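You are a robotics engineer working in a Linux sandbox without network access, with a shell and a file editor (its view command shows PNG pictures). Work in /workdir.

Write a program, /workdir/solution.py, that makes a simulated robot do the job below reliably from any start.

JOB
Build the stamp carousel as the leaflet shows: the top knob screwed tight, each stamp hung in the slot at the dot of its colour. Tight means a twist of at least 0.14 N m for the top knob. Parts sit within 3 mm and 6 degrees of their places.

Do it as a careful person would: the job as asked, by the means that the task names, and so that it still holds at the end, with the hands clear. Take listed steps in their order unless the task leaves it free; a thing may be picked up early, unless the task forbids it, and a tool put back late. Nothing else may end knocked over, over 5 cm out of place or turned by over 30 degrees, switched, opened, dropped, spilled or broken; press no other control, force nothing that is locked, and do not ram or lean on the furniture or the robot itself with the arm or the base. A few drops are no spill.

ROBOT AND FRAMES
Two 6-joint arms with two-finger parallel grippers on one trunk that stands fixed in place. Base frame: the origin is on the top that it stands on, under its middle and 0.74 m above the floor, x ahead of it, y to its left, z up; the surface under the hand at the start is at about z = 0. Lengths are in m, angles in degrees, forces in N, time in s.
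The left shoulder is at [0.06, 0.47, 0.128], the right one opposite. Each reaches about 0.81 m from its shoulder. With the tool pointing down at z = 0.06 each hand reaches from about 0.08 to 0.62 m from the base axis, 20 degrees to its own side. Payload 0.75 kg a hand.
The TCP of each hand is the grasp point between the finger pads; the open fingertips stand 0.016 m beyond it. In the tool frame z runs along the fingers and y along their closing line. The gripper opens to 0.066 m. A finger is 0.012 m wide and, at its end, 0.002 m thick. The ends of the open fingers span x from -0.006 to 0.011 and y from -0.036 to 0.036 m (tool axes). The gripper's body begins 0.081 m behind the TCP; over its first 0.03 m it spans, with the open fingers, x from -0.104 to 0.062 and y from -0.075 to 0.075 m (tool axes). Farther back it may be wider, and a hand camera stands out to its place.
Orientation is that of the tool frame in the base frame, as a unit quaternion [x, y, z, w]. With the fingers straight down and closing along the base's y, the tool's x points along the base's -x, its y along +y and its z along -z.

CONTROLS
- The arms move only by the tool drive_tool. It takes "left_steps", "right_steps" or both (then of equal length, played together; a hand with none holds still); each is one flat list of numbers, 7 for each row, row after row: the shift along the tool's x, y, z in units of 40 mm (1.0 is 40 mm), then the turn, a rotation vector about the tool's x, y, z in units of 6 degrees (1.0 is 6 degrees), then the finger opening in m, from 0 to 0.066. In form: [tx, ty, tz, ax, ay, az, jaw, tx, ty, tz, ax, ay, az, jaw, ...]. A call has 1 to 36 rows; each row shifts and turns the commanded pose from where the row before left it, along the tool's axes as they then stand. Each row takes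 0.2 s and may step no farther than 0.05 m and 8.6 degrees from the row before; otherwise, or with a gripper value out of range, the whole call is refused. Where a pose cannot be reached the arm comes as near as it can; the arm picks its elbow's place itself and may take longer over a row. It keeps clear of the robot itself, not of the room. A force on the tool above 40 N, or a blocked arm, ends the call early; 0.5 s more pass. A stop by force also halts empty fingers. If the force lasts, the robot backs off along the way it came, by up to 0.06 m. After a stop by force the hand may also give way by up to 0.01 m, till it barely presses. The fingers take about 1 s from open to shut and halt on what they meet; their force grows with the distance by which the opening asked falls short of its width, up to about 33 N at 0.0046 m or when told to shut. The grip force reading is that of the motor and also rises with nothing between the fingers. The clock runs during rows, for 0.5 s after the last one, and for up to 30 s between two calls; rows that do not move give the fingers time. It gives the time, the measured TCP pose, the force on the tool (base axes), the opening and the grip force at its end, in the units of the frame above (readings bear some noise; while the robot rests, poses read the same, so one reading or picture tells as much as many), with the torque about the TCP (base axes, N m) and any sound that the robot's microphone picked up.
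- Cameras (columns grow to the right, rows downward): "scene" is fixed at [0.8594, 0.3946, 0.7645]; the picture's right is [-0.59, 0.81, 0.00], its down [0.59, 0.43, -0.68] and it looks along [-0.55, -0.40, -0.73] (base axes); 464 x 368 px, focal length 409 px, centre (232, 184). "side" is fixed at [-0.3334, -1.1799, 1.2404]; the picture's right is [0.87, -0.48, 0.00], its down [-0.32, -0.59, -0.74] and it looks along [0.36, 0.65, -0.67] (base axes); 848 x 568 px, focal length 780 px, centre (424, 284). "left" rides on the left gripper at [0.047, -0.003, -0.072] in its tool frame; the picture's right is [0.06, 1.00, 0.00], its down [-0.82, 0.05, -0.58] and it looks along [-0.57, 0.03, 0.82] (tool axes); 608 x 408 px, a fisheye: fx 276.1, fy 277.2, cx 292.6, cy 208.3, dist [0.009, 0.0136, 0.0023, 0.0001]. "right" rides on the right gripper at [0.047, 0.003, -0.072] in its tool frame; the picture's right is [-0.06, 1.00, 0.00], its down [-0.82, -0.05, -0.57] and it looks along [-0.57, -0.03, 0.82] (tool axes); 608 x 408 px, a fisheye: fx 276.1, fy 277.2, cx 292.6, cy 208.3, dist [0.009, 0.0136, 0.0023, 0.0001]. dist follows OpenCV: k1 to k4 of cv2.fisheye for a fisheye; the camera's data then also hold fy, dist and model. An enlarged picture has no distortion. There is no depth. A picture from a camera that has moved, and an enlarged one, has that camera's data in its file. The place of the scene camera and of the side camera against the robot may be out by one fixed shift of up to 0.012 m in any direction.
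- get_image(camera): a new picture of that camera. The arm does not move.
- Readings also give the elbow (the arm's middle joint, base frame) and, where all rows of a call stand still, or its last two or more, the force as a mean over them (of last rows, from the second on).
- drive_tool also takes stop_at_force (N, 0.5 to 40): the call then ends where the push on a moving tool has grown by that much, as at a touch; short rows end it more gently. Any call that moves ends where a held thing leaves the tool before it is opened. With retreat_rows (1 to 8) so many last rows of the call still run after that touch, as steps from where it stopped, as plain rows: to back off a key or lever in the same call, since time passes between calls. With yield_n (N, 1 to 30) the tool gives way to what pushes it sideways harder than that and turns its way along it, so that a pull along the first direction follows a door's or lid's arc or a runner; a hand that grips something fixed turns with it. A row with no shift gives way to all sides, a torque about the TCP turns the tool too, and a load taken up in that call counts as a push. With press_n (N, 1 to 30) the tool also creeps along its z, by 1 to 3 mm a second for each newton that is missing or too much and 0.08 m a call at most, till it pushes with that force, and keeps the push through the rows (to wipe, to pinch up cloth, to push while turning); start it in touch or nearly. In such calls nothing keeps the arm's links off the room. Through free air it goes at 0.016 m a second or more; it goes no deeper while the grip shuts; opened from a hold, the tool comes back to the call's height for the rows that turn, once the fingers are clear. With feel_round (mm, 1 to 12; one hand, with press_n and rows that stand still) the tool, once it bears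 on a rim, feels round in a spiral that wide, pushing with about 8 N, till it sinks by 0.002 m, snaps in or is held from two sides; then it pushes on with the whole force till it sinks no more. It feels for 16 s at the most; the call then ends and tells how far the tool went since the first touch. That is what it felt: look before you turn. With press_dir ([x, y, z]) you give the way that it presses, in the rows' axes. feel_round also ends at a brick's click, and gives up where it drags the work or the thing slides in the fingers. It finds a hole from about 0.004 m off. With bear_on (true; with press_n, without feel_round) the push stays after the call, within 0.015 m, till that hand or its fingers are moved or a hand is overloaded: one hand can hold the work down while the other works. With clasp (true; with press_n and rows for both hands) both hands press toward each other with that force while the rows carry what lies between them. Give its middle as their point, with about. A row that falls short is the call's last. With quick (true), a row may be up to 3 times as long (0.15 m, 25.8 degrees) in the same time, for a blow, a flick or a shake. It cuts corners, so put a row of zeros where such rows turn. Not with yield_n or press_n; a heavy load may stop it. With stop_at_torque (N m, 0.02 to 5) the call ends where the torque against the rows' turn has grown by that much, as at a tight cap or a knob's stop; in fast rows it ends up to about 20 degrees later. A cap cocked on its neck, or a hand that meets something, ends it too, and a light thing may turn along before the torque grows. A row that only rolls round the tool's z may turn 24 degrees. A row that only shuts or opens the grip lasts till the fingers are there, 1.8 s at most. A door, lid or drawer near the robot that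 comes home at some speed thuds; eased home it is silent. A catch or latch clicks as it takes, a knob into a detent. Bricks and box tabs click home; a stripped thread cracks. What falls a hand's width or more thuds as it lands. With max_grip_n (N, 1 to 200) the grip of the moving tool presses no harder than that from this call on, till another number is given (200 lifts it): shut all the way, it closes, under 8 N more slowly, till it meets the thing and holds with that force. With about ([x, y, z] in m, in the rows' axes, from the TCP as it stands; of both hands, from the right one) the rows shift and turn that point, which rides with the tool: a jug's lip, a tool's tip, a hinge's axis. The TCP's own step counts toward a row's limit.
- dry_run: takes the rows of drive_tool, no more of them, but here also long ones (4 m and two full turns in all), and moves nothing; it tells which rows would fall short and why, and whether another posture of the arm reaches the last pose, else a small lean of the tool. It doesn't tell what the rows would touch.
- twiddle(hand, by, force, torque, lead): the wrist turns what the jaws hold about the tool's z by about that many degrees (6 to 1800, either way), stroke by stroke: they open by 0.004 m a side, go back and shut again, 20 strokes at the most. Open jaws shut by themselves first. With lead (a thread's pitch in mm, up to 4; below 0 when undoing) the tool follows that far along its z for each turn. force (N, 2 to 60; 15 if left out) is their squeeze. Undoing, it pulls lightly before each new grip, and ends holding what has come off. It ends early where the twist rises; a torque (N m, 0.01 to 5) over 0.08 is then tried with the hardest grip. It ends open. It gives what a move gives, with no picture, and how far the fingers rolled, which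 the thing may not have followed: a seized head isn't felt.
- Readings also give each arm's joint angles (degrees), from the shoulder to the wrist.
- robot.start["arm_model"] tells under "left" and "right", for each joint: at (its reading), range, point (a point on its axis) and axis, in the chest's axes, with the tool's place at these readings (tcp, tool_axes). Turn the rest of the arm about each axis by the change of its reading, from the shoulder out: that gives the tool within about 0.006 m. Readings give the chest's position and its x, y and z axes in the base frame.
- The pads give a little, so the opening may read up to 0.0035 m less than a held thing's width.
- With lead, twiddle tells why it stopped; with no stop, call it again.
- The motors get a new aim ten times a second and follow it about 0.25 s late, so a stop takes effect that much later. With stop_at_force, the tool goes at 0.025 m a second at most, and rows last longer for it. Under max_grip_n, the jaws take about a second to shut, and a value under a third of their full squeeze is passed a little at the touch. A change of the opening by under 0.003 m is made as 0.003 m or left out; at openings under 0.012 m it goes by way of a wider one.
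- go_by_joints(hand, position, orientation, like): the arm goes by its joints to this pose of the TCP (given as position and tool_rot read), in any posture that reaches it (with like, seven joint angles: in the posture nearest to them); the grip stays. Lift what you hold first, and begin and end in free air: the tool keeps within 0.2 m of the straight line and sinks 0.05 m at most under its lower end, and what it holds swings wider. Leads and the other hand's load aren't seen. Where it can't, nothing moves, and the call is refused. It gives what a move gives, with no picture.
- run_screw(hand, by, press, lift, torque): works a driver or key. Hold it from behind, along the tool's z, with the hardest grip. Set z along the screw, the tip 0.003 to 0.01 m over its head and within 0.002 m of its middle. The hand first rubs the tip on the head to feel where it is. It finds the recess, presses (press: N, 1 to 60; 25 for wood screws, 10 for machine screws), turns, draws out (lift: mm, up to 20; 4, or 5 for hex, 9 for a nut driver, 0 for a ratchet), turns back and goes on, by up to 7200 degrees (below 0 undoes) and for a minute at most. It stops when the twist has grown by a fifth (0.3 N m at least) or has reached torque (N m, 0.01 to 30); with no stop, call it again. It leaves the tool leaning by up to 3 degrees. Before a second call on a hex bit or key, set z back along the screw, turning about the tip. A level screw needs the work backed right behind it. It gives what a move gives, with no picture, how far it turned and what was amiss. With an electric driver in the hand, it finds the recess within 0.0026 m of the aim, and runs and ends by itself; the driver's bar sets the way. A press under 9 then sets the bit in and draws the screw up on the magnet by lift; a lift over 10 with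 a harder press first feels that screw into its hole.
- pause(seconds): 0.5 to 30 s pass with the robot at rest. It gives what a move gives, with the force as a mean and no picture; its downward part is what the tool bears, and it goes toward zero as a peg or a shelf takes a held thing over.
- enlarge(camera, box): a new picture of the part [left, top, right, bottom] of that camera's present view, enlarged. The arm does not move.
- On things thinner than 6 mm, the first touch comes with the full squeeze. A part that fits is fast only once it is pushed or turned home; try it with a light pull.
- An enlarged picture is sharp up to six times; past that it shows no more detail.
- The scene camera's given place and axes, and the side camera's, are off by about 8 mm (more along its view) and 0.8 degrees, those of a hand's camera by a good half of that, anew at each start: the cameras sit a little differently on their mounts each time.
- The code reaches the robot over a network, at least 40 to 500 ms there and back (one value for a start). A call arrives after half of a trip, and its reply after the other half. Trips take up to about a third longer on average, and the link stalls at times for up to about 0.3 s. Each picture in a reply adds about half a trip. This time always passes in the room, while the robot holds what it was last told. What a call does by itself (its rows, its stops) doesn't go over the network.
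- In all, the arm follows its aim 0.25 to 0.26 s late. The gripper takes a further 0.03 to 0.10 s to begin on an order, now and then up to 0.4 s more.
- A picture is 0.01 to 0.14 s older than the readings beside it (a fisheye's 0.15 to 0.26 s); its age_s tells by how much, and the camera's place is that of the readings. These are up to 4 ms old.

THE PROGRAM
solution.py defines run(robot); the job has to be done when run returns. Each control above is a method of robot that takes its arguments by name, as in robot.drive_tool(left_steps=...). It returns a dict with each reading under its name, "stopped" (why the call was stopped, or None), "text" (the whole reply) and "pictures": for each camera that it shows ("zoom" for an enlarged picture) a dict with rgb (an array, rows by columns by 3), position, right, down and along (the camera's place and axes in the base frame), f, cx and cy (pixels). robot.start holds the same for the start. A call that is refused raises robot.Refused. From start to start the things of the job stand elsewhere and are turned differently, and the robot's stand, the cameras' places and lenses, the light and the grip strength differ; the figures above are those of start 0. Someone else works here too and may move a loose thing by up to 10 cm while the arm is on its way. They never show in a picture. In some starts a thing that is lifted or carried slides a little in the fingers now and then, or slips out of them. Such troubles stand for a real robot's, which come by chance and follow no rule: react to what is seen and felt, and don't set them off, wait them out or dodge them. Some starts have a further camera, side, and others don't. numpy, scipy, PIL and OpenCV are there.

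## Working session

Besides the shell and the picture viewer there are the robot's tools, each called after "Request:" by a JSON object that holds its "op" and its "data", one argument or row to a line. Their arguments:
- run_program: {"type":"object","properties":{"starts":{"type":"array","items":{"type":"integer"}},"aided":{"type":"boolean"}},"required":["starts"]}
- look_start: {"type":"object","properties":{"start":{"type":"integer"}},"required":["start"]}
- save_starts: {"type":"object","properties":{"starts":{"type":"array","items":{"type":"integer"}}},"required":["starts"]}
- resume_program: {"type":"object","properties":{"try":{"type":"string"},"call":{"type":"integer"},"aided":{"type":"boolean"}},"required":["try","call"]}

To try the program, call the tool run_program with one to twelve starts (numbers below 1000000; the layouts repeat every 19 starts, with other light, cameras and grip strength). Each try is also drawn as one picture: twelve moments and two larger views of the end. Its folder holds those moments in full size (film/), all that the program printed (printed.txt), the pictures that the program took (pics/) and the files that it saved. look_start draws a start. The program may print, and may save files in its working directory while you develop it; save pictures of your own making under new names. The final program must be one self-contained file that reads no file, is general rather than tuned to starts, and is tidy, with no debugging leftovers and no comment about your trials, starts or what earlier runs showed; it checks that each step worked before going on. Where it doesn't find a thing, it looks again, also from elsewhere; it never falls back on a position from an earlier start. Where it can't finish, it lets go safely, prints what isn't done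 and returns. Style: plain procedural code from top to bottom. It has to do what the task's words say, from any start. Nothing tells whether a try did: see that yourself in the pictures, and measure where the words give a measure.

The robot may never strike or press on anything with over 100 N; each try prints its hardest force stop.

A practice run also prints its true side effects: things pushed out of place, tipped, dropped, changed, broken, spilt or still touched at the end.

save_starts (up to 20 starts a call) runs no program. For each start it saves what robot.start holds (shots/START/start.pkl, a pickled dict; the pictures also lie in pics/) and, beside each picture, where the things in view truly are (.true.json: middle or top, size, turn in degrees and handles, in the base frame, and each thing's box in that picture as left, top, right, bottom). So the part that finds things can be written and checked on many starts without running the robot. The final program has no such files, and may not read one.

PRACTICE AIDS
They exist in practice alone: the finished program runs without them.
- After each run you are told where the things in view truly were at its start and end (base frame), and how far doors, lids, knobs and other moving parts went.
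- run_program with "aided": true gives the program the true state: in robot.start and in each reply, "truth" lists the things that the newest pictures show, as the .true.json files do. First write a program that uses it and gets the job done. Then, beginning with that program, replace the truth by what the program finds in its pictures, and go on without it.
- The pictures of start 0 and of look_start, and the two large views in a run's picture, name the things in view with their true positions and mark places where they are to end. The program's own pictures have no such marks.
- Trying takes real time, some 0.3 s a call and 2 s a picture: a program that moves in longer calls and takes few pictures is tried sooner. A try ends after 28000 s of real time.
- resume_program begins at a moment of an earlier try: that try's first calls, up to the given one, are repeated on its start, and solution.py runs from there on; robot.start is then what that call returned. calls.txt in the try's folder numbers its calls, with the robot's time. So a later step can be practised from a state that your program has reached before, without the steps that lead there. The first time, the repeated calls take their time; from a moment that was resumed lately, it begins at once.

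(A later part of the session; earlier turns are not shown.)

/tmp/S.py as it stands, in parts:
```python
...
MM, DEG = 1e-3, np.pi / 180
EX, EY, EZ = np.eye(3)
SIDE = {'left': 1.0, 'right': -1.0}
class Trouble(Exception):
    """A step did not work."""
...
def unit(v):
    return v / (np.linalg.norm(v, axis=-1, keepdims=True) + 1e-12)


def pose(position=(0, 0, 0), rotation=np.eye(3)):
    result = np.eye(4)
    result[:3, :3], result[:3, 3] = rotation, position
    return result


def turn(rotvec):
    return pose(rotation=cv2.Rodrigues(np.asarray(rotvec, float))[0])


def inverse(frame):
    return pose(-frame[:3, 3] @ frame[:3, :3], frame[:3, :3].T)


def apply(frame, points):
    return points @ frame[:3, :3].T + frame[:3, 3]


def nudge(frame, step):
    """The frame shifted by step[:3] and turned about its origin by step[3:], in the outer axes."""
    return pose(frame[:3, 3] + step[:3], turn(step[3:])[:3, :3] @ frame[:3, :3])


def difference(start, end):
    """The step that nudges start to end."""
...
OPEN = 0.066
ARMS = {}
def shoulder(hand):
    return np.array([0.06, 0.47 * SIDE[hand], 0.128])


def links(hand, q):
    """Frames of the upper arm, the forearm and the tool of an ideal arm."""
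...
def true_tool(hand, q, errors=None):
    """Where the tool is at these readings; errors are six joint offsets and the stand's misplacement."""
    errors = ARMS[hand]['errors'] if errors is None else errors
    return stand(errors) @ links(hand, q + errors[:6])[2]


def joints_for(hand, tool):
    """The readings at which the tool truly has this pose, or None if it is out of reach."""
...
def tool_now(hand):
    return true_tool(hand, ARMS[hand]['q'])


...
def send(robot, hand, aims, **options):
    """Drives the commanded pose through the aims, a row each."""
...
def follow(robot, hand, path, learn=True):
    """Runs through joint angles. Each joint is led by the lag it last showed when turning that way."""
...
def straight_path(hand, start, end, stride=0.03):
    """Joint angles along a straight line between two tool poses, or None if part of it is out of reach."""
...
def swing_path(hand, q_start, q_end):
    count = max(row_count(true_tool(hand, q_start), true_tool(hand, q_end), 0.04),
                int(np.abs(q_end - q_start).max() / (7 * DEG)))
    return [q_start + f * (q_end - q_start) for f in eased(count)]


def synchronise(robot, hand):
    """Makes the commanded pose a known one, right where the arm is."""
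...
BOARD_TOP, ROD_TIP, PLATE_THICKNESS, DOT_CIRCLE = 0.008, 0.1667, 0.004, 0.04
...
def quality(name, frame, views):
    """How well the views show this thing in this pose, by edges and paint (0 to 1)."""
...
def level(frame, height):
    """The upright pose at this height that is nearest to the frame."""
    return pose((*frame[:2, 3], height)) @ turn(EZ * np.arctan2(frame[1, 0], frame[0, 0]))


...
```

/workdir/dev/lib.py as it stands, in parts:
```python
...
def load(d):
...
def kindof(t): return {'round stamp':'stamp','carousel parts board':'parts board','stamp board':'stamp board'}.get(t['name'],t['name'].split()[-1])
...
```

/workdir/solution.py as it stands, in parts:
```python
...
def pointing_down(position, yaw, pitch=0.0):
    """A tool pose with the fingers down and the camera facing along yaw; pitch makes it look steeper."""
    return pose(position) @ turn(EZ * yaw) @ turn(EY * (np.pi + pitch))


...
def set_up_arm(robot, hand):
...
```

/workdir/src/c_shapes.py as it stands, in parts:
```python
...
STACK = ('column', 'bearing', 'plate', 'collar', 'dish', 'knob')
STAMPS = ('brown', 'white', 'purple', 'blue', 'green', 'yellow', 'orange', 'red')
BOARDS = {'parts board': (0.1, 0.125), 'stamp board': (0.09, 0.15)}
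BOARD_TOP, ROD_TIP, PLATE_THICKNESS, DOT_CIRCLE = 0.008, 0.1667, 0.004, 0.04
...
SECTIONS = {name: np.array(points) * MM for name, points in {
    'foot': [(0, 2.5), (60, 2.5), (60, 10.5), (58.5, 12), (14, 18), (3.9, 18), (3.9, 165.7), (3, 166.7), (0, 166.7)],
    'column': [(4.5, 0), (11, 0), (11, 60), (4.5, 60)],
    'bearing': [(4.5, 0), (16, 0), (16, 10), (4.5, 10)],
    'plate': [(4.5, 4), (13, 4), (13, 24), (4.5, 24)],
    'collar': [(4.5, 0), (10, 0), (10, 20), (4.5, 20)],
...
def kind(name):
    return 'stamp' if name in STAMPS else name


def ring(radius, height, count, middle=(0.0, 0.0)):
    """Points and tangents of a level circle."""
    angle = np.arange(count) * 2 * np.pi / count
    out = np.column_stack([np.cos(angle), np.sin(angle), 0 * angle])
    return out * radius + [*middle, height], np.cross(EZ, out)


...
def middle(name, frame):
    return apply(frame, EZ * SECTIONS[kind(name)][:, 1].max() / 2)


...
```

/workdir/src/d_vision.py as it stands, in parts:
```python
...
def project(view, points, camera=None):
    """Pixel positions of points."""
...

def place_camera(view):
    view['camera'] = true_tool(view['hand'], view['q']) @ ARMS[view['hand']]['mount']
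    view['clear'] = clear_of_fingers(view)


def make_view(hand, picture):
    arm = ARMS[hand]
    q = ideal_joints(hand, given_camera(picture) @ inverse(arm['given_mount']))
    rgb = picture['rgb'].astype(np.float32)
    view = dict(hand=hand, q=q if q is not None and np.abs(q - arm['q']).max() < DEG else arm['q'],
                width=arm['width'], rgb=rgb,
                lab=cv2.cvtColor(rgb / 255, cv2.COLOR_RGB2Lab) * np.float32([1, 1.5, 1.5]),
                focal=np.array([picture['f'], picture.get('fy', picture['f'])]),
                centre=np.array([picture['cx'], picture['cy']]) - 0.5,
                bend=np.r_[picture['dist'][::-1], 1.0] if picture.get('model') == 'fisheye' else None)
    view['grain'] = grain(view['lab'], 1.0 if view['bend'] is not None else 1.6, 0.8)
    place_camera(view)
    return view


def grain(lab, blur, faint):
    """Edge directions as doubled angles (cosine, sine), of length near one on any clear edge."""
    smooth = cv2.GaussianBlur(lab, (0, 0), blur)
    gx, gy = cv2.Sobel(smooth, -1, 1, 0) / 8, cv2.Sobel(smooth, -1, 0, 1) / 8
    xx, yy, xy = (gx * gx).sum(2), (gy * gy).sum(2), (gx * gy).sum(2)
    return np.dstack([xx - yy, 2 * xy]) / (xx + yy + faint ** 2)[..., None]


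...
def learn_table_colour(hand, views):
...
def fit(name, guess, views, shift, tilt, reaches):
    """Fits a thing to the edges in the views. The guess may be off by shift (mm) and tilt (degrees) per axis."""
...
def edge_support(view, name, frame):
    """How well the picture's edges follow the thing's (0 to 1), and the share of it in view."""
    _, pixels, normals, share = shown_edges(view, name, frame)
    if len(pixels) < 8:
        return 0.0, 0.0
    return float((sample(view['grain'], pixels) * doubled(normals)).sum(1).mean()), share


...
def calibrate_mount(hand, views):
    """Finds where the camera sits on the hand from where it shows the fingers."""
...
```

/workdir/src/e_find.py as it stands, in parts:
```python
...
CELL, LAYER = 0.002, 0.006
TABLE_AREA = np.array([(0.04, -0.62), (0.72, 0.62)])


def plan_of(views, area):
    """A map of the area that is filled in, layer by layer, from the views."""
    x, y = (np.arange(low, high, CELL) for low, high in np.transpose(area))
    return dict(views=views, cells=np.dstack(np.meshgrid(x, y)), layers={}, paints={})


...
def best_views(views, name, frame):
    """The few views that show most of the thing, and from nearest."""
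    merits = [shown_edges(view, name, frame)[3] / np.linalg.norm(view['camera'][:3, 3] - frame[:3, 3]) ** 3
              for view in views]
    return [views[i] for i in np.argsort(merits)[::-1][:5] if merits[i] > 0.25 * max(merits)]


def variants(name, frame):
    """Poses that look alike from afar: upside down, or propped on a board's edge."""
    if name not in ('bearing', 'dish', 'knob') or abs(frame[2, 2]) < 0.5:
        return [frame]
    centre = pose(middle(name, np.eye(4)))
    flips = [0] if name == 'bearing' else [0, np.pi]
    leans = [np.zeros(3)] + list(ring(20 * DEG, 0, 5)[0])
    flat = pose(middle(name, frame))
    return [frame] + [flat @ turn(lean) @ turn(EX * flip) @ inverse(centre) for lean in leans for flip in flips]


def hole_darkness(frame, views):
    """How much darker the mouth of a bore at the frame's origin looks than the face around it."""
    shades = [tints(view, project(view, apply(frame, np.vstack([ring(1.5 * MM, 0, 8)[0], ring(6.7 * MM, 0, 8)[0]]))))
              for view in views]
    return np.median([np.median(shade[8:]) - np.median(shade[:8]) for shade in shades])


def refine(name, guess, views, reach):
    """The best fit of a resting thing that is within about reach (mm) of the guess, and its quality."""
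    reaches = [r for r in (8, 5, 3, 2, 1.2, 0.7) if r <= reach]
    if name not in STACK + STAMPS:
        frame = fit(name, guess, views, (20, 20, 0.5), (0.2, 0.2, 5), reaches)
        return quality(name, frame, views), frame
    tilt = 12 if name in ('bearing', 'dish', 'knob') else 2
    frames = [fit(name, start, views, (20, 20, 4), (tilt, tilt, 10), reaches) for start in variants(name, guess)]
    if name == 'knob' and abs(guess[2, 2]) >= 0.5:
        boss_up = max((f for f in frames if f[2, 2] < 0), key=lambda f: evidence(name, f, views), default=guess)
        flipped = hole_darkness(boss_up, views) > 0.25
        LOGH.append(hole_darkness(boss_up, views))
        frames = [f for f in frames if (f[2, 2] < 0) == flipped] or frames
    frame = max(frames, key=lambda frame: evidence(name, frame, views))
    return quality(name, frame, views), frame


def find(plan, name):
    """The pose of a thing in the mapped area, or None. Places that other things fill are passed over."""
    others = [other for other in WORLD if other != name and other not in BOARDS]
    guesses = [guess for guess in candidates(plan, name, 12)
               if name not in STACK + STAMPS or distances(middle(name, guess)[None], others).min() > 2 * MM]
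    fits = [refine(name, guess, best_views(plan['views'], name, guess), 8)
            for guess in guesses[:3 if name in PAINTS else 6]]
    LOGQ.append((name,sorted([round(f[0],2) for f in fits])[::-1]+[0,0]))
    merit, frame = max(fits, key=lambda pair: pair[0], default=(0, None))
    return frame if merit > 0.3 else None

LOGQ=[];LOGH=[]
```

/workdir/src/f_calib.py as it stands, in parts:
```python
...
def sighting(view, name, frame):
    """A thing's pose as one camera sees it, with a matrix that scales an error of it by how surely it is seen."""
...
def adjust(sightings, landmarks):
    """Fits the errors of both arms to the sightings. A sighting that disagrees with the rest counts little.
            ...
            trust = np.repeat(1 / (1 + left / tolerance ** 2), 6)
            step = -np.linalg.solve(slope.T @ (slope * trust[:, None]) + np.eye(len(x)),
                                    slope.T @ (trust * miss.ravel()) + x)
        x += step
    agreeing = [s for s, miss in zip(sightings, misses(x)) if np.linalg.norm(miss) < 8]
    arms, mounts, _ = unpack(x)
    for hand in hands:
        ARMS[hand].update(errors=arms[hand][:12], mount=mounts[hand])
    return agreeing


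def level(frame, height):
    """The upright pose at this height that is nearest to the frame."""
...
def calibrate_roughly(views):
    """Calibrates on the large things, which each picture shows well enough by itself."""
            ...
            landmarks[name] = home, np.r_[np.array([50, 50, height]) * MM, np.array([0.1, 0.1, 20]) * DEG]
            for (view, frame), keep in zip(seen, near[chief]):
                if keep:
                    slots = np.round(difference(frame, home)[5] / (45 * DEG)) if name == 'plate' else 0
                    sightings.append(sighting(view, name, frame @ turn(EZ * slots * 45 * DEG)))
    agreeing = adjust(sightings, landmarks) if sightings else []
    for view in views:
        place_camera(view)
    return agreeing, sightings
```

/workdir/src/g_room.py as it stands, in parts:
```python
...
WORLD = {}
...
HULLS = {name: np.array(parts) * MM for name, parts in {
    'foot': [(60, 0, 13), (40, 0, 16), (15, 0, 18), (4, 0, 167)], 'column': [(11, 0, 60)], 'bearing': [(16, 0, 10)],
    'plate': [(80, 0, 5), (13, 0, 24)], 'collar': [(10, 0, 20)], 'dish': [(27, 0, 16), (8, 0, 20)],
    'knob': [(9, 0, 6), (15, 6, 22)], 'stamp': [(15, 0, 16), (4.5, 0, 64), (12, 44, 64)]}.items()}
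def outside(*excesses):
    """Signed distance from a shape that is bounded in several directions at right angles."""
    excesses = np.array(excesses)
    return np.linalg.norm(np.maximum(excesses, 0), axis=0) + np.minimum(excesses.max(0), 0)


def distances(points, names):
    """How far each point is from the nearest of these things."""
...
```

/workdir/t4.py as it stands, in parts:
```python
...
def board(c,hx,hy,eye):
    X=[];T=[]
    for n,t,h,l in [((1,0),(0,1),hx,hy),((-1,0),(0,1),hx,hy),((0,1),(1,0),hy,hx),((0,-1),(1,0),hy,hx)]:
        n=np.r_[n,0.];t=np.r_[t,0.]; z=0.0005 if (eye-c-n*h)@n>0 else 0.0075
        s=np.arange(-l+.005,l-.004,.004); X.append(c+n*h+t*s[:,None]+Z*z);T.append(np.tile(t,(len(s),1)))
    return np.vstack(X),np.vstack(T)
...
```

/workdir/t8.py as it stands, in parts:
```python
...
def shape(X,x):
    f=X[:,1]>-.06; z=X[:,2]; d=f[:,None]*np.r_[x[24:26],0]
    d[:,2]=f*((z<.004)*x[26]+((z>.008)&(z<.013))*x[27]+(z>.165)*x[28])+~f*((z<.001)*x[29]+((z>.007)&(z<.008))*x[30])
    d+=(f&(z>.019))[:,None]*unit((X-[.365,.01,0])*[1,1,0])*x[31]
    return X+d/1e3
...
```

```bash
cd /workdir
python3 - <<'EOF'
s=open('src/e_find.py').read()
a=s.index('def variants'); b=s.index('def hole_darkness')
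s=s[:a]+'''def off_board(point):
    """How far a point lies outside the nearest board's border, seen from above; negative on a board."""
    gaps = [outside(*(np.abs(apply(inverse(WORLD[name]), point)[:2]) - BOARDS[name])) for name in BOARDS if name in WORLD]
    return min(gaps, default=1.0)


def resting(name, frame, support):
    """The nearest pose in which a thing rests on a level support."""
    radius, height = SECTIONS[kind(name)].max(0)
    centre, axis = middle(name, frame), frame[:3, 2]
    if abs(axis[2]) >= 0.5:
        rise, level_axis = height / 2, EZ * np.sign(axis[2])
    elif name in STAMPS:
        rise, level_axis = 0.0135, unit(unit(axis * [1, 1, 0]) - 0.07 * EZ)
    else:
        rise, level_axis = radius, unit(axis * [1, 1, 0])
    return pose((*centre[:2], support + rise)) @ turn(np.cross(axis, level_axis)) @ pose(rotation=frame[:3, :3]) \\
        @ pose(-EZ * height / 2)


def variants(name, frame):
    """Poses to start a fit from, each with the spreads of its place and its tilt."""
    radius, height = SECTIONS[kind(name)].max(0)
    lying, gap = abs(frame[2, 2]) < 0.5, off_board(middle(name, frame))
    frames = [frame]
    if name in ('dish', 'knob') and not lying:
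        frames.append(frame @ pose(EZ * height) @ turn(EX * np.pi))
    if gap < -6 * MM or gap > 4 * MM + max(radius, lying * height / 2):
        return [(resting(name, resting(name, f, 0), BOARD_TOP * (gap < 0)), (20, 20, 1.5), (0.7, 0.7, 10)) for f in frames]
    if name in ('bearing', 'dish', 'knob') and not lying:
        centre = pose(middle(name, frame))
        frames += [centre @ turn(lean) @ inverse(centre) @ resting(name, f, BOARD_TOP / 2)
                   for f in frames for lean in [np.zeros(3), *ring(20 * DEG, 0, 5)[0]]]
    return [(f, (20, 20, 4), 10) for f in frames]


'''+s[b:]
s=s.replace('''    tilt = 12 if name in ('bearing', 'dish', 'knob') else 2
    frames = [fit(name, start, views, (20, 20, 4), (tilt, tilt, 10), reaches) for start in variants(name, guess)]
''','''    frames = [fit(name, start, views, shift, tilt, reaches) for start, shift, tilt in variants(name, guess)]
''').replace("        LOGH.append(hole_darkness(boss_up, views))\n","")
s=s.replace('''    LOGQ.append((name,sorted([round(f[0],2) for f in fits])[::-1]+[0,0]))
''','').replace("\nLOGQ=[];LOGH=[]\n","\n")
s=s.rstrip()+'''


def find_all(views, names):
    """Enters these things in WORLD, the most striking first, and returns those that were not found."""
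    plan = plan_of(views, TABLE_AREA)
    for name in names:
        WORLD.pop(name, None)
    for name in sorted(names, key=SEARCH_ORDER.index):
        frame = find(plan, name)
        if frame is not None:
            WORLD[name] = frame
    return [name for name in names if name not in WORLD]


'''
s=s.replace("TABLE_AREA = np.array([(0.04, -0.62), (0.72, 0.62)])","""TABLE_AREA = np.array([(0.04, -0.62), (0.72, 0.62)])
SEARCH_ORDER = ('leaflet', *BOARDS, 'foot', 'plate', 'dish', 'knob', 'collar', 'blue', 'green', 'purple', 'red', 'yellow',
                'orange', 'white', 'bearing', 'brown', 'column')""")
open('src/e_find.py','w').write(s)

s=open('src/d_vision.py').read()
s=s.replace('''def place_camera(view):''','''def without_load(view):
    """The view with the thing in the hand blanked out as well."""
    arm = ARMS[view['hand']]
    if arm['load'] is None:
        return view
    clear = view['clear'].copy()
    for radius, bottom, top in HULLS[kind(arm['load'])]:
        rims = np.vstack([ring(radius + MM, height, 32)[0] for height in (bottom - MM, top + MM)])
        pixels = np.clip(project(view, apply(arm['held'], rims), arm['mount']), -9999, 9999)
        cv2.fillConvexPoly(clear, cv2.convexHull(pixels.round().astype(np.int32)), 0)
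    return dict(view, clear=clear)


def place_camera(view):''')
s=s.replace('''def grain(lab''','''def look(robot, hand):
    return make_view(hand, robot.get_image(camera=hand)['pictures'][hand])


def look_closely(robot, hand, point, radius):
    """An enlarged picture of what lies within the radius of a point."""
    lens = lens_of(robot.start['pictures'][hand])
    camera = tool_now(hand) @ ARMS[hand]['mount']
    size = np.array(robot.start['pictures'][hand]['rgb'].shape[1::-1])
    half = np.clip(lens['focal'][0] * radius / np.linalg.norm(point - camera[:3, 3]), 45, 150)
    centre = np.clip(project(lens, point, camera), half, size - half)
    box = np.round(np.r_[centre - half, centre + half]).astype(int).tolist()
    return make_view(hand, robot.enlarge(camera=hand, box=box)['pictures']['zoom'])


def grain(lab''')
s=s.replace('''def make_view(hand''','''def lens_of(picture):
    return dict(focal=np.array([picture['f'], picture.get('fy', picture['f'])]),
                centre=np.array([picture['cx'], picture['cy']]) - 0.5,
                bend=np.r_[picture['dist'][::-1], 1.0] if picture.get('model') == 'fisheye' else None)


def make_view(hand''')
s=s.replace('''np.float32([1, 1.5, 1.5]),
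                focal=np.array([picture['f'], picture.get('fy', picture['f'])]),
                centre=np.array([picture['cx'], picture['cy']]) - 0.5,
                bend=np.r_[picture['dist'][::-1], 1.0] if picture.get('model') == 'fisheye' else None)''','''np.float32([1, 1.5, 1.5]), **lens_of(picture))''')
open('src/d_vision.py','w').write(s)

s=open('src/c_shapes.py').read()
s=s.replace("""    'column': [(4.5, 0)""","""    'tip': [(0, 153), (3.9, 153), (3.9, 165.7), (3, 166.7), (0, 166.7)],
    'column': [(4.5, 0)""")
open('src/c_shapes.py','w').write(s)

s=open('src/f_calib.py').read()
s=s.replace("    return agreeing, sightings\n","    return agreeing\n")
s+='''def calibrate_finely(views, large):
    """Adds every small thing in WORLD to the sightings of the large ones and calibrates again."""
    sightings, landmarks = large
    for name in STAMPS + ('bearing', 'collar', 'dish', 'knob'):
        if name in WORLD:
            frame = WORLD[name]
            _, shift, tilt = variants(name, frame)[0]
            landmarks[name] = frame, np.r_[np.array(shift) * MM, np.broadcast_to(tilt, 3) * DEG]
            for view in views:
                if np.linalg.norm(view['camera'][:3, 3] - frame[:3, 3]) < 0.55:
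                    seen = fit(name, frame, [view], 5, 2, (3, 2, 1.2))
                    support, share = edge_support(view, name, seen)
                    if support > 0.55 and share > 0.9:
                        sightings.append(sighting(view, name, seen))
    adjust(sightings, landmarks)
    for view in views:
        place_camera(view)


'''
s=s.replace("    return agreeing\n\n\ndef calibrate_finely","    return agreeing, landmarks\n\n\ndef calibrate_finely")
open('src/f_calib.py','w').write(s)
EOF
cat >> src/g_room.py <<'EOF'
def hand_spheres(width):
    """Middles (tool frame) and radii of spheres that cover the fingers, the gripper's body and its camera."""
    sections = np.array([(16, -1, 9, 0, 2), (-15, -13, 15, 3, 16), (-55, -23, 18, 9, 33), (-80, -25, 20, 9, 40)])
    spheres = []
    for z in (16, 10, 3, -5, -15, -27, -40, -55, -70):
        x_low, x_high, y_in, y_out = (np.interp(-z, -sections[:, 0], column) for column in sections.T[1:])
        spheres += [(x, side * (y + width / 2 / MM), z, 0) for x in np.linspace(x_low, x_high, 3)
                    for y in (y_in, y_out) for side in (1, -1)]
    spheres += [(x, y, z, 10) for x in np.linspace(-94, 52, 9) for y in np.linspace(-65, 65, 8) for z in (-91, -115)
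                if z == -91 or abs(y) > 60 or x < -90 or x > 50]
    spheres += [(47, 0, -76, 16), (0, 0, -150, 55), (0, 0, -200, 45)]
    return np.array(spheres) * MM


def load_spheres(name, held):
    points = np.vstack([ring(radius, height, 8 if radius < 0.03 else 24)[0] for radius, bottom, top in HULLS[kind(name)]
                        for height in np.linspace(bottom, top, 2 + int((top - bottom) / 0.025))])
    return np.column_stack([apply(held, points), np.zeros(len(points))])


def fixed_distances(points):
    """Distances from the table, the trunk and the arms' stands."""
    gaps = [points[:, 2], np.hypot(points[:, 0], points[:, 1]) - 0.062]
    for hand in SIDE:
        away = np.linalg.norm(points[:, :2] - shoulder(hand)[:2], axis=1)
        gaps += [outside(away - 0.105, points[:, 2] - 0.025), outside(away - 0.075, points[:, 2] - 0.18)]
    return np.min(gaps, axis=0)


def room(hand, q, spheres, names):
    """The least gap between the arm, at these readings, and the table, the robot and the named things."""
    tool = true_tool(hand, q)
    forearm = apply(links(hand, q)[1], np.outer([0.1, 0.17, 0.24], EX))
    points, radii = np.vstack([apply(tool, spheres[:, :3]), forearm]), np.r_[spheres[:, 3], np.full(3, 0.045)]
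    near = [name for name in names if name == 'leaflet' or np.linalg.norm(WORLD[name][:2, 3] - tool[:2, 3]) < 0.3]
    return (np.minimum(distances(points, near), fixed_distances(points)) - radii).min()


def carried_spheres(hand):
    arm = ARMS[hand]
    spheres = hand_spheres(max(arm['jaw'], arm['width']))
    return np.vstack([spheres, load_spheres(arm['load'], arm['held'])]) if arm['load'] else spheres


def raised(hand, tool, height):
    """The tool pose lifted to at least this height, drawn in toward the shoulder if need be."""
    inward = unit((shoulder(hand) - tool[:3, 3]) * [1, 1, 0])
    for drawn in (0, 0.03, 0.06, 0.1, 0.15, -0.05, -0.1):
        result = pose(EZ * max(0, height - tool[2, 3]) + drawn * inward) @ tool
        if joints_for(hand, result) is not None:
            return result
    return tool


def route(hand, goal):
    """Joint angles along a way to the goal that keeps clear of everything, or None."""
    start, spheres = tool_now(hand), carried_spheres(hand)
    names = [name for name in WORLD if name != ARMS[hand]['load']]
    if joints_for(hand, goal) is None:
        return None
    ends = [(tool[:3, 3], room(hand, q, spheres, names))
            for tool, q in ((start, ARMS[hand]['q']), (goal, joints_for(hand, goal)))]

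    def clear(q):
        here = true_tool(hand, q)[:3, 3]
        wanted = min(0.02, *(gap - 2 * MM + 0.1 * np.linalg.norm(here - end) for end, gap in ends))
        return room(hand, q, spheres, names) >= wanted

    for height in (0, 0.14, 0.2, 0.25, 0.3, 0.35):
        first, second = raised(hand, start, height), raised(hand, goal, height)
        q_first = ARMS[hand]['q'] if first is start or np.allclose(first, start) else joints_for(hand, first)
        legs = [[] if np.allclose(first, start) else straight_path(hand, start, first),
                swing_path(hand, q_first, joints_for(hand, second)),
                [] if np.allclose(second, goal) else straight_path(hand, second, goal)]
        if all(leg is not None for leg in legs):
            path = sum(legs, [])
            if all(clear(a + f * (b - a)) for a, b in zip(path, path[1:]) for f in (0.5, 1)):
                return path
    return None


def travel(robot, hand, goal):
    path = route(hand, goal)
    if path is None:
        raise Trouble('there is no free way for the %s hand' % hand)
    if follow(robot, hand, path, learn=False)['stopped']:
        synchronise(robot, hand)
        raise Trouble('the %s hand met something on its way' % hand)


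def slide(robot, hand, goal, stride=0.012):
    """Moves slowly along a straight line and returns by how much the tool falls short."""
    path = straight_path(hand, tool_now(hand), goal, stride)
    if path is None:
        raise Trouble('the %s hand does not reach that far' % hand)
    follow(robot, hand, path)
    return difference(tool_now(hand), goal)


def set_jaw(robot, hand, opening, **options):
    ARMS[hand]['jaw'] = opening
    return send(robot, hand, [ARMS[hand]['aim']] * 3, **options)


def strain(q):
    """A cost for postures near the ends of the joints' ranges or with a stretched arm."""
    return (np.maximum(0, np.r_[45 * DEG - q[2], q[2] - 150 * DEG, abs(q[3]) - 45 * DEG, 30 * DEG - q[4],
                                q[4] - 112 * DEG, abs(q[5]) - 120 * DEG] / (25 * DEG)) ** 2).sum() + 0.05 * abs(q[5])


EOF
cat > src/h_hands.py <<'EOF'
# ---------------------------------------------------------------- taking and setting down

# Where the pads take each thing: height on its axis, radius there, and how far the fingertips reach past (mm).
GRIPS = {name: np.array(grip) * MM for name, grip in {
    'foot': (135, 4, 8), 'column': (53, 11, 6), 'bearing': (6, 16, 4), 'plate': (14, 13, 6), 'collar': (11, 10, 6),
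    'dish': (10, 27, 6), 'knob': (13, 15, 6), 'stamp': (54, 12, 6)}.items()}
STAND_OFF = 0.06


def hold(name, lean):
    """The thing's pose in the tool's frame when the fingers come at it leaning by this much from its axis."""
    height, _, depth = GRIPS[kind(name)]
    return pose((0.0038, 0, 0.016 - depth)) @ turn(-EY * (np.pi + lean)) @ pose(-EZ * height)


def opening_for(name):
    return min(OPEN, 2 * GRIPS[kind(name)][1] + 0.018)


def best_pose(hand, name, frame, held, shifts, least=1.5 * MM):
    """The easiest tool pose that holds the thing at the frame, in any spin about its axis, and its cost.

    The tool must also be able to back off, and to take the thing along each of the shifts."""
    spheres, names = hand_spheres(opening_for(name)), [other for other in WORLD if other != name]
    options = []
    for spin in np.arange(0, 360, 15) * DEG + np.arctan2(frame[2, 1], frame[2, 0]):
        tool = frame @ turn(EZ * spin) @ inverse(held)
        stops = [tool, tool @ pose(-EZ * STAND_OFF / 2), tool @ pose(-EZ * STAND_OFF)] + [pose(s) @ tool for s in shifts]
        qs = [joints_for(hand, stop) for stop in stops] if abs(tool[2, 1]) < 0.5 and tool[2, 2] < -0.3 else [None]
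        if all(q is not None for q in qs):
            options.append((max(strain(q) for q in qs) + 8 * tool[2, 1] ** 2, tool, qs))
    best = np.inf, None
    for cost, tool, qs in sorted(options, key=lambda option: option[0]):
        if cost < best[0] and min(room(hand, q, spheres, names) for q in qs) > least:
            best = cost, tool
    return best


EOF
cat > t27.py <<'EOF'
from dev.lib import *
for d in sorted(glob.glob('runs/009*'+(sys.argv[1:]+[''])[0])):
    V,F,T=load(d); t0=time.time(); WORLD.clear()
    for h in SIDE: calibrate_mount(h,[v for v in V if v['hand']==h])
    for v in V: place_camera(v)
    for h in SIDE: learn_table_colour(h,[v for v in V if v['hand']==h])
    large=calibrate_roughly(V); E0={h:ARMS[h]['errors'] for h in SIDE}; M0={h:ARMS[h]['mount'] for h in SIDE}; t1=time.time()
    miss=find_all(V,SEARCH_ORDER); t2=time.time()
    def err():
        P=[];Q=[];tl=[]
        for n in ('foot',)+STACK+STAMPS:
            c=middle(n,WORLD[n]); t=min((t for t in T if kindof(t)==kind(n)),key=lambda t:np.linalg.norm(c-t['centre'])); P.append(c);Q.append(t['centre']); tl.append(abs(np.degrees(np.arccos(WORLD[n][2,2]))-t['tilt']))
        P,Q=np.array(P),np.array(Q); r=least_squares(lambda x:(apply(nudge(np.eye(4),np.r_[x[:2],0,0,0,x[2]]),P)-Q).ravel()/MM,np.zeros(3),loss='soft_l1').fun.reshape(-1,3)
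        names=('foot',)+STACK+STAMPS
        return f"med {np.median(abs(r),0)} "+' '.join(f"{n}{np.round(e)}{a:.0f}" for n,e,a in zip(names,r,tl) if np.linalg.norm(e)>2.5 or a>3)
    e1=err(); calibrate_finely(V,large)
    for n in WORLD: WORLD[n]=refine(n,WORLD[n],best_views(V,n,WORLD[n]),3)[1]
    print(d[-2:],miss,e1,'->',err(),round(t1-t0),round(t2-t1),round(time.time()-t2))
    for h in SIDE: e=ARMS[h]['errors']-E0[h]; print('     ',e[:6]/DEG,e[6:9]/MM,e[9:]/DEG,difference(M0[h],ARMS[h]['mount'])[3:]/DEG)
    pickle.dump(dict(WORLD),open(d+'/world.pkl','wb')); pickle.dump({h:(ARMS[h]['errors'],ARMS[h]['mount']) for h in SIDE},open(d+'/cal.pkl','wb'))
EOF
export OMP_NUM_THREADS=1; (python3 t27.py '2?' > /tmp/o1.txt 2>&1 &  sleep 2; python3 t27.py '[13]?' > /tmp/o2.txt 2>&1; wait); cat /tmp/o1.txt /tmp/o2.txt
```

```text
21 [] med [0.25 0.16 0.59] column[-4.  8.  8.]9 purple[ 2.  1. -0.]3 -> med [0.26 0.19 0.51] column[-5.  8.  8.]11 purple[2. 1. 0.]3 21 33 4
      [-0.    0.04  0.    0.   -0.01 -0.02] [-0.02  0.01  0.08] [ 0.   -0.01  0.  ] [ 0.   -0.   -0.01]
      [ 0.    0.15 -0.14 -0.03  0.06 -0.05] [-0.11 -0.01  0.21] [ 0.08 -0.04 -0.  ] [ 0.   -0.01  0.02]
22 [] med [0.15 0.1  0.36]  -> med [0.14 0.13 0.24]  21 31 4
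      [ 0.   -0.06  0.06  0.01 -0.04 -0.02] [0.06 0.02 0.04] [ 0.02  0.03 -0.  ] [ 0.    0.01 -0.02]
      [ 0.02  0.1  -0.01 -0.03  0.    0.1 ] [-0.04  0.02  0.62] [ 0.1  -0.06  0.  ] [-0.01  0.02 -0.05]
25 [] med [0.24 0.3  0.36]  -> med [0.21 0.22 0.32]  21 34 4
      [ 0.03 -0.01  0.01  0.01 -0.01  0.04] [ 0.01  0.06 -0.08] [ 0.01 -0.   -0.  ] [0.01 0.   0.02]
      [ 0.03 -0.13  0.33  0.01 -0.19  0.07] [0.24 0.01 0.7 ] [-0.01 -0.02  0.01] [-0.03 -0.01  0.01]
26 [] med [0.21 0.25 0.55]  -> med [0.18 0.2  0.53]  22 32 4
      [ 0.01 -0.    0.02 -0.01 -0.01  0.01] [-0.02 -0.11  0.03] [ 0.01  0.01 -0.  ] [ 0.02 -0.   -0.02]
      [ 0.02  0.14 -0.01 -0.   -0.01  0.03] [0.13 0.1  0.28] [ 0.06 -0.13  0.01] [-0.02  0.    0.02]
29 [] med [0.13 0.13 0.5 ]  -> med [0.21 0.23 0.43]  22 33 4
      [-0.02 -0.02  0.04  0.01 -0.03 -0.01] [ 0.19  0.22 -0.01] [ 0.02 -0.    0.  ] [ 0.   -0.   -0.01]
      [-0.01  0.18 -0.12 -0.03  0.    0.04] [-0.28 -0.24  0.58] [ 0.07 -0.04 -0.01] [-0.02 -0.   -0.01]
19 [] med [0.13 0.14 0.43] dish[ 0. -0. -4.]180 -> med [0.21 0.21 0.4 ]  21 32 4
      [ 0.03 -0.02  0.04 -0.01 -0.03 -0.02] [-0.    0.19 -0.01] [ 0.01  0.   -0.  ] [ 0.   -0.01 -0.02]
      [ 0.04  0.03 -0.03 -0.    0.    0.  ] [ 0.01 -0.2   0.01] [ 0.01 -0.02  0.01] [0.01 0.02 0.01]
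30 [] med [0.21 0.12 0.46] column[ 3. -0.  2.]0 -> med [0.19 0.15 0.33] column[ 4. -0.  2.]1 22 32 4
      [ 0.03 -0.04  0.05  0.01 -0.05  0.  ] [-0.21  0.26  0.14] [-0.03 -0.   -0.  ] [ 0.01 -0.   -0.01]
      [-0.    0.09  0.1   0.05 -0.1  -0.  ] [ 0.27 -0.28  0.44] [ 0.02 -0.11  0.  ] [ 0.    0.   -0.02]
31 [] med [0.18 0.39 0.45]  -> med [0.14 0.35 0.35] bearing[-0.  1. -1.]4 22 34 4
      [ 0.02  0.02 -0.01 -0.01 -0.    0.05] [-0.15  0.07  0.14] [-0.02  0.01 -0.  ] [ 0.   -0.    0.03]
      [ 0.01  0.13 -0.05  0.02  0.02  0.08] [ 0.2  -0.09  0.44] [ 0.07 -0.07  0.  ] [-0.03  0.01 -0.06]
33 [] med [0.18 0.11 0.33] bearing[-0.  1.  0.]7 -> med [0.18 0.18 0.27]  22 34 4
      [ 0.06 -0.02  0.03 -0.03 -0.    0.06] [-0.03 -0.03 -0.04] [-0.01  0.01 -0.01] [ 0.02 -0.01 -0.01]
      [ 0.06  0.17 -0.   -0.02 -0.    0.12] [0.18 0.07 1.02] [ 0.12 -0.1   0.01] [-0.03  0.01 -0.03]
35 [] med [0.29 0.31 0.35] bearing[-0.  1.  0.]6 knob[-0. -0. -1.]15 -> med [0.16 0.3  0.36] bearing[-0.  1. -0.]6 knob[ 0. -0. -1.]10 23 35 4
      [ 0.08  0.    0.02 -0.01 -0.01  0.03] [-0.08  0.39  0.15] [-0.02 -0.   -0.01] [ 0.01 -0.    0.01]
      [ 0.06  0.09 -0.07  0.01  0.02 -0.03] [ 0.11 -0.42  0.07] [ 0.03 -0.03  0.01] [-0.01  0.02  0.01]
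```

```bash
cd /workdir && ls src probe
cat > src/i_survey.py <<'EOF'
# ---------------------------------------------------------------- looking round

# Tool x, y (toward the arm's own side), z, yaw and pitch for a look over one half of the table.
LOOKOUTS = ((0.17, 0.09, 0.31, -20, 0), (0.24, 0.17, 0.25, -55, 0), (0.31, 0.22, 0.31, -95, 0), (0.34, 0.33, 0.31, -90, 20),
            (0.36, 0.30, 0.31, -165, 20), (0.24, 0.34, 0.31, 0, 20), (0.32, 0.20, 0.31, 70, 15))


def lookout(hand, x, y, z, yaw, pitch):
    return pointing_down((x, y * SIDE[hand], z), yaw * SIDE[hand] * DEG, pitch * DEG)


def park(robot, hand):
    goal = lookout(hand, 0.27, 0.43, 0.31, -20, 0)
    if np.linalg.norm(difference(tool_now(hand), goal)[:3]) > 0.03:
        travel(robot, hand, goal)


def raise_hands(robot):
    for hand in SIDE:
        set_up_arm(robot, hand)
        aim = ARMS[hand]['aim']
        inward = unit((shoulder(hand) - aim[:3, 3]) * [1, 1, 0])
        send(robot, hand, [pose(EZ * max(0, 0.3 - aim[2, 3]) + 0.1 * inward) @ aim])
        synchronise(robot, hand)
    for hand in SIDE:
        park(robot, hand)


def look_round(robot, hand, lookouts=LOOKOUTS):
    views = []
    for spot in lookouts:
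        travel(robot, hand, lookout(hand, *spot))
        views.append(look(robot, hand))
    park(robot, hand)
    return views


def survey(robot):
    """Calibrates both arms and finds everything on the table."""
    views = []
    for hand in SIDE:
        own = look_round(robot, hand)
        calibrate_mount(hand, own)
        for view in own:
            place_camera(view)
        learn_table_colour(hand, own)
        views += own
    large = calibrate_roughly(views)
    missing = find_all(views, SEARCH_ORDER)
    calibrate_finely(views, large)
    for name in WORLD:
        WORLD[name] = refine(name, WORLD[name], best_views(views, name, WORLD[name]), 3)[1]
    return missing


EOF
cat > probe/hooks.py <<'EOF'
import pickle, time
DBG=dict(views=[],n=0,truth=None)
_mv=make_view
def make_view(hand,picture):
    v=_mv(hand,picture); a=ARMS[hand]
    DBG['views'].append(dict(hand=hand,pic=picture,arm={k:(x.copy() if hasattr(x,'copy') else x) for k,x in a.items()},world=dict(WORLD),call=DBG['n']))
    return v
class Spy:
    def __init__(s,r): s.r=r; s.start=r.start; s.Refused=r.Refused
    def __getattr__(s,k):
        def f(**kw):
            DBG['n']+=1; out=getattr(s.r,k)(**kw); DBG['last']=out
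            if out.get('truth'): DBG['truth']=out['truth']
            return out
        return f
def dump(): pickle.dump(DBG['views'],open('views.pkl','wb'))
def fmt(v,n=1): return '['+' '.join(f'{x:.{n}f}' for x in v)+']'
def d6(d): return fmt(d[:3]/MM)+fmt(d[3:]/DEG)
def tru(word): return [(t['centre'],t['tilt'],t['yaw']) for t in DBG['truth'] or [] if word in t['name']]
def force(h): r=DBG['last']; return fmt(r[h+'_wrist_force'])+f" w{r[h+'_gripper_width']*1e3:.1f} g{r[h+'_finger_force']:.0f}"
EOF
cat > probe/p1.py <<'EOF'
def settle(robot,h,goal,tag,n=3,tol=.3):
    for i in range(n):
        e=slide(robot,h,goal); print('  ',tag,DBG['n'],d6(e),force(h))
        if np.linalg.norm(e[:2])<tol*MM and abs(e[2])<1*MM: break
def pick(robot,h,name,leans):
    cost,tool,held=min(((*best_pose(h,name,WORLD[name],hold(name,l*DEG),[EZ*.02]),hold(name,l*DEG)) for l in leans),key=lambda o:o[0])
    print(name,'cost',cost,fmt(joints_for(h,tool)/DEG,0))
    ARMS[h]['jaw']=opening_for(name)
    travel(robot,h,tool@pose(-EZ*STAND_OFF))
    v=look(robot,h) if name in('foot',) else look_closely(robot,h,middle(name,WORLD[name]),max(SECTIONS[kind(name)].max(0)*[1,.6])*1.4+.008 if name!='plate' else .1)
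    qu,f=refine(name,WORLD[name],[v],8); print('  closeup q %.2f'%qu,d6(difference(WORLD[name],f)))
    tool=f@inverse(WORLD[name])@tool; WORLD[name]=f
    settle(robot,h,tool@pose(-EZ*.025),'mid',1); settle(robot,h,tool,'grasp',2,1)
    set_jaw(robot,h,0.0); print('  shut',force(h),d6(difference(tool_now(h),tool)))
    ARMS[h].update(load=name,held=inverse(tool_now(h))@f)
    settle(robot,h,pose(EZ*.02)@tool,'lift',1); robot.pause(seconds=1); print('  lifted',force(h))
    inhand(robot,h)
def inhand(robot,h):
    a=ARMS[h]; name=a['load']; g=tool_now(h)@a['held']
    v=look(robot,h) if name in('foot','plate') else look_closely(robot,h,middle(name,g),max(SECTIONS[kind(name)].max(0)*[1,.6])*1.3)
    tool=true_tool(h,v['q']); g=tool@a['held']; f=fit(name,g,[v],2,3,(3,2,1.2,.7,.5))
    print('  inhand q %.2f'%quality(name,f,[v]),d6(difference(a['held'],inverse(tool)@f)),tru(name),fmt(middle(name,f)/MM)); a['held']=inverse(tool)@f
def release(robot,h):
    a=ARMS[h]; name=a['load']; WORLD[name]=tool_now(h)@a['held']; set_jaw(robot,h,opening_for(name)); a['load']=None
    slide(robot,h,tool_now(h)@pose(-EZ*STAND_OFF),.03)
def mount(robot,h,name,seat):
    a=ARMS[h]; foot=WORLD['foot']; top=pose((*foot[:2,3],ROD_TIP))
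    held=a['held']; stack={n:WORLD.pop(n) for n in ['foot']}
    cost,tool=best_pose(h,name,top,held,[EZ*.03,EZ*max(seat-ROD_TIP,-.07)]); WORLD.update(stack); print('mount',name,cost,fmt(joints_for(h,tool)/DEG,0))
    away=-unit(tool[:3,0]*[1,1,0])*(SECTIONS[name][:,0].max()+.015 if name!='plate' else .1)
    travel(robot,h,pose(EZ*.03+away)@tool); settle(robot,h,pose(EZ*.018+away)@tool,'aside',1)
    inhand(robot,h)
    v=without_load(look(robot,h)); qu,f=refine('foot',foot,[v],8); print('  foot q %.2f'%qu,d6(difference(foot,f)))
    if qu>.5: foot=f
    v=without_load(look_closely(robot,h,apply(foot,EZ*.16),.02)); f=fit('tip',foot,[v],(3,3,.3),.01,(2,1.2,.7,.4,.3)); print('  tip q %.2f'%quality('tip',f,[v]),d6(difference(foot,f)))
    WORLD['foot']=f; cur=tool@a['held']; want=level(cur,ROD_TIP); want[:2,3]=f[:2,3]; tool=want@inverse(a['held'])
    settle(robot,h,pose(EZ*.016)@tool,'over',1); settle(robot,h,pose(EZ*.008)@tool,'over',1); settle(robot,h,pose(EZ*.003)@tool,'over',3)
    look(robot,h)
    low=max(seat-ROD_TIP+.001,ROD_TIP-.077-tool[2,3])
    for z in (-.004,-.012,low/2,low):
        if z>=low: settle(robot,h,pose(EZ*z)@tool,'down%.0f'%(z/MM),1)
    look(robot,h); print('  before release',tru(name),tru('foot'))
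    release(robot,h); look(robot,h); print('  after',tru(name),tru('foot'),DBG['last']['text'][-100:] if 'sound' in DBG['last']['text'] else '')
    WORLD[name]=level(want,seat)
def run(robot):
    robot=Spy(robot)
    try:
        raise_hands(robot); print('missing',survey(robot))
        pickle.dump((ARMS,WORLD),open('state.pkl','wb'))
        h='right'; pick(robot,h,'foot',(0,20,-20,35,-35))
        dest=pose((.235,-.0,0)); cost,tool=best_pose(h,'foot',dest,ARMS[h]['held'],[EZ*.02]); print(cost)
        travel(robot,h,pose(EZ*.025)@tool); inhand(robot,h); settle(robot,h,pose(EZ*.008)@tool,'down',1); settle(robot,h,tool,'down',1); release(robot,h)
        qu,f=refine('foot',level(WORLD['foot'],0),[look(robot,h)],8); print('foot',qu,d6(difference(WORLD['foot'],f)),tru('foot')); WORLD['foot']=f; park(robot,h)
        h='left'
        for name,seat in (('column',.018),('bearing',.078),('plate',.088),('collar',.112)):
            pick(robot,h,name,(0,)); mount(robot,h,name,seat)
    finally: dump()
EOF
cat src/*.py probe/hooks.py probe/p1.py > solution.py && python3 -c "import solution"
```

```text
probe:
survey.py

src:
a_base.py
b_arm.py
c_shapes.py
d_vision.py
e_find.py
f_calib.py
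g_room.py
h_hands.py
```

Request:
{"op": "run_program", "data": {
  "starts": [22],
  "aided": true
}}

```text
start 22: the program crashed; ended at 147 s after 62 calls; force stops 0; side effects: sc column is still touched; picture: runs/010_start22/film.png
truly, at the start (base frame, m): carousel foot middle [0.365, 0.01, 0.083], turned -90.0 degrees; chrome column middle [0.418, 0.372, 0.038], turned 144.0 degrees; brass bearing middle [0.352, 0.355, 0.013], turned -93.0 degrees; slotted plate middle [0.353, 0.242, 0.02], turned -93.0 degrees; teal collar middle [0.292, 0.358, 0.018], turned -93.0 degrees; clip dish middle [0.4, -0.388, 0.018], turned -90.0 degrees; round stamp middle [0.4, -0.2, 0.04], turned -90.0 degrees; round stamp middle [0.32, -0.258, 0.04], turned -90.0 degrees; round stamp middle [0.371, -0.312, 0.04], turned -94.0 degrees; round stamp middle [0.32, -0.142, 0.04], turned -90.0 degrees; round stamp middle [0.32, -0.316, 0.04], turned -90.0 degrees; round stamp middle [0.504, -0.27, 0.013], turned 92.0 degrees; round stamp middle [0.32, -0.2, 0.04], turned -90.0 degrees; round stamp middle [0.4, -0.142, 0.04], turned -90.0 degrees; top knob middle [0.339, -0.377, 0.019], turned 44.0 degrees; leaflet middle [0.604, 0.0, 0.133], turned -89.0 degrees
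truly, at the end (base frame, m): carousel foot middle [0.235, -0.003, 0.083], turned -75.0 degrees; chrome column middle [0.418, 0.371, 0.059], turned 144.0 degrees; brass bearing middle [0.352, 0.355, 0.013], turned -93.0 degrees; slotted plate middle [0.353, 0.242, 0.02], turned -93.0 degrees; teal collar middle [0.292, 0.358, 0.018], turned -93.0 degrees; clip dish middle [0.4, -0.388, 0.018], turned -90.0 degrees; round stamp middle [0.4, -0.2, 0.04], turned -90.0 degrees; round stamp middle [0.32, -0.258, 0.04], turned -90.0 degrees; round stamp middle [0.371, -0.312, 0.04], turned -94.0 degrees; round stamp middle [0.32, -0.142, 0.04], turned -90.0 degrees; round stamp middle [0.32, -0.316, 0.04], turned -90.0 degrees; round stamp middle [0.504, -0.27, 0.013], turned 92.0 degrees; round stamp middle [0.32, -0.2, 0.04], turned -90.0 degrees; round stamp middle [0.4, -0.142, 0.04], turned -90.0 degrees; top knob middle [0.339, -0.377, 0.019], turned 44.0 degrees; carousel parts board middle [0.348, 0.275, 0.004], turned -93.0 degrees
missing []
foot cost 0.0022732663459825867 [57 32 63 1 68 -3]
  closeup q 0.82 [0.1 -0.1 -0.1][-0.1 0.0 0.0]
   mid 41 [-0.7 1.4 1.0][0.1 0.2 0.1] [-0.1 0.7 3.7] w26.0 g0
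   grasp 42 [0.8 -0.4 -0.3][0.1 0.1 -0.3] [1.5 1.2 3.2] w26.0 g0
  shut [-0.1 -0.8 3.9] w8.0 g21 [-0.3 0.1 0.3][0.1 -0.0 -0.3]
   lift 44 [2.7 3.6 9.1][1.6 -1.0 0.2] [-8.3 -13.5 -15.6] w8.0 g21
  lifted [-9.2 -14.2 -15.4] w8.0 g21
  inhand q 0.77 [-3.5 -0.5 1.3][0.1 -1.4 -0.0] [([0.362, 0.006, 0.094], 0, -91.0)] [366.5 6.2 94.8]
0.005916870918867145
  inhand q 0.45 [-1.6 -0.3 0.7][0.2 -1.2 -0.1] [([0.237, -0.003, 0.084], 1, -76.0)] [240.3 -4.6 83.9]
   down 49 [-3.8 2.8 7.5][1.0 -0.2 -0.1] [7.6 15.1 -5.1] w8.0 g21
   down 50 [-4.0 1.9 -0.3][-0.1 -0.0 0.4] [7.9 14.7 -5.4] w8.0 g20
foot 0.8425489669481826 [-0.7 -2.4 -0.1][-1.2 0.5 -0.0] [([0.235, -0.003, 0.083], 0, -75.0)]
column cost 0.002873722462251308 [17 10 108 -4 62 3]
  closeup q 0.77 [-0.4 -0.1 -0.1][0.1 -0.0 -0.0]
   mid 57 [0.6 -0.5 -1.3][-0.0 0.0 -0.0] [1.0 -1.6 4.1] w40.0 g0
   grasp 58 [-0.5 0.1 0.9][0.1 0.1 0.2] [0.8 -0.2 5.1] w40.0 g0
  shut [1.9 -0.7 4.1] w20.0 g21 [-0.4 0.6 1.0][0.3 0.1 0.1]
   lift 60 [0.2 1.0 0.4][-0.0 0.3 0.0] [-0.4 -1.1 -6.9] w20.0 g21
  lifted [0.9 0.4 -5.9] w20.0 g21
  inhand q 0.77 [-0.5 -0.3 -0.2][-0.3 -0.1 0.0] [([0.418, 0.371, 0.059], 1, 144.0)] [421.8 370.6 59.1]
Traceback (most recent call last):
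  File "solution.py", line 1215, in run
    pick(robot,h,name,(0,)); mount(robot,h,name,seat)
                             ~~~~~^^^^^^^^^^^^^^^^^^^
  File "solution.py", line 1188, in mount
    cost,tool=best_pose(h,name,top,held,[EZ*.03,EZ*max(seat-ROD_TIP,-.07)]); WORLD.update(stack); print('mount',name,cost,fmt(joints_for(h,tool)/DEG,0))
                                                                                                                              ~~~~~~~~~~^^^^^^^^
  File "solution.py", line 111, in joints_for
    q = ideal_joints(hand, inverse(stand(errors)) @ tool)
                           ~~~~~~~~~~~~~~~~~~~~~~~^~~~~~
ValueError: matmul: Input operand 1 does not have enough dimensions (has 0, gufunc core with signature (n?,k),(k,m?)->(n?,m?) requires 1)
```

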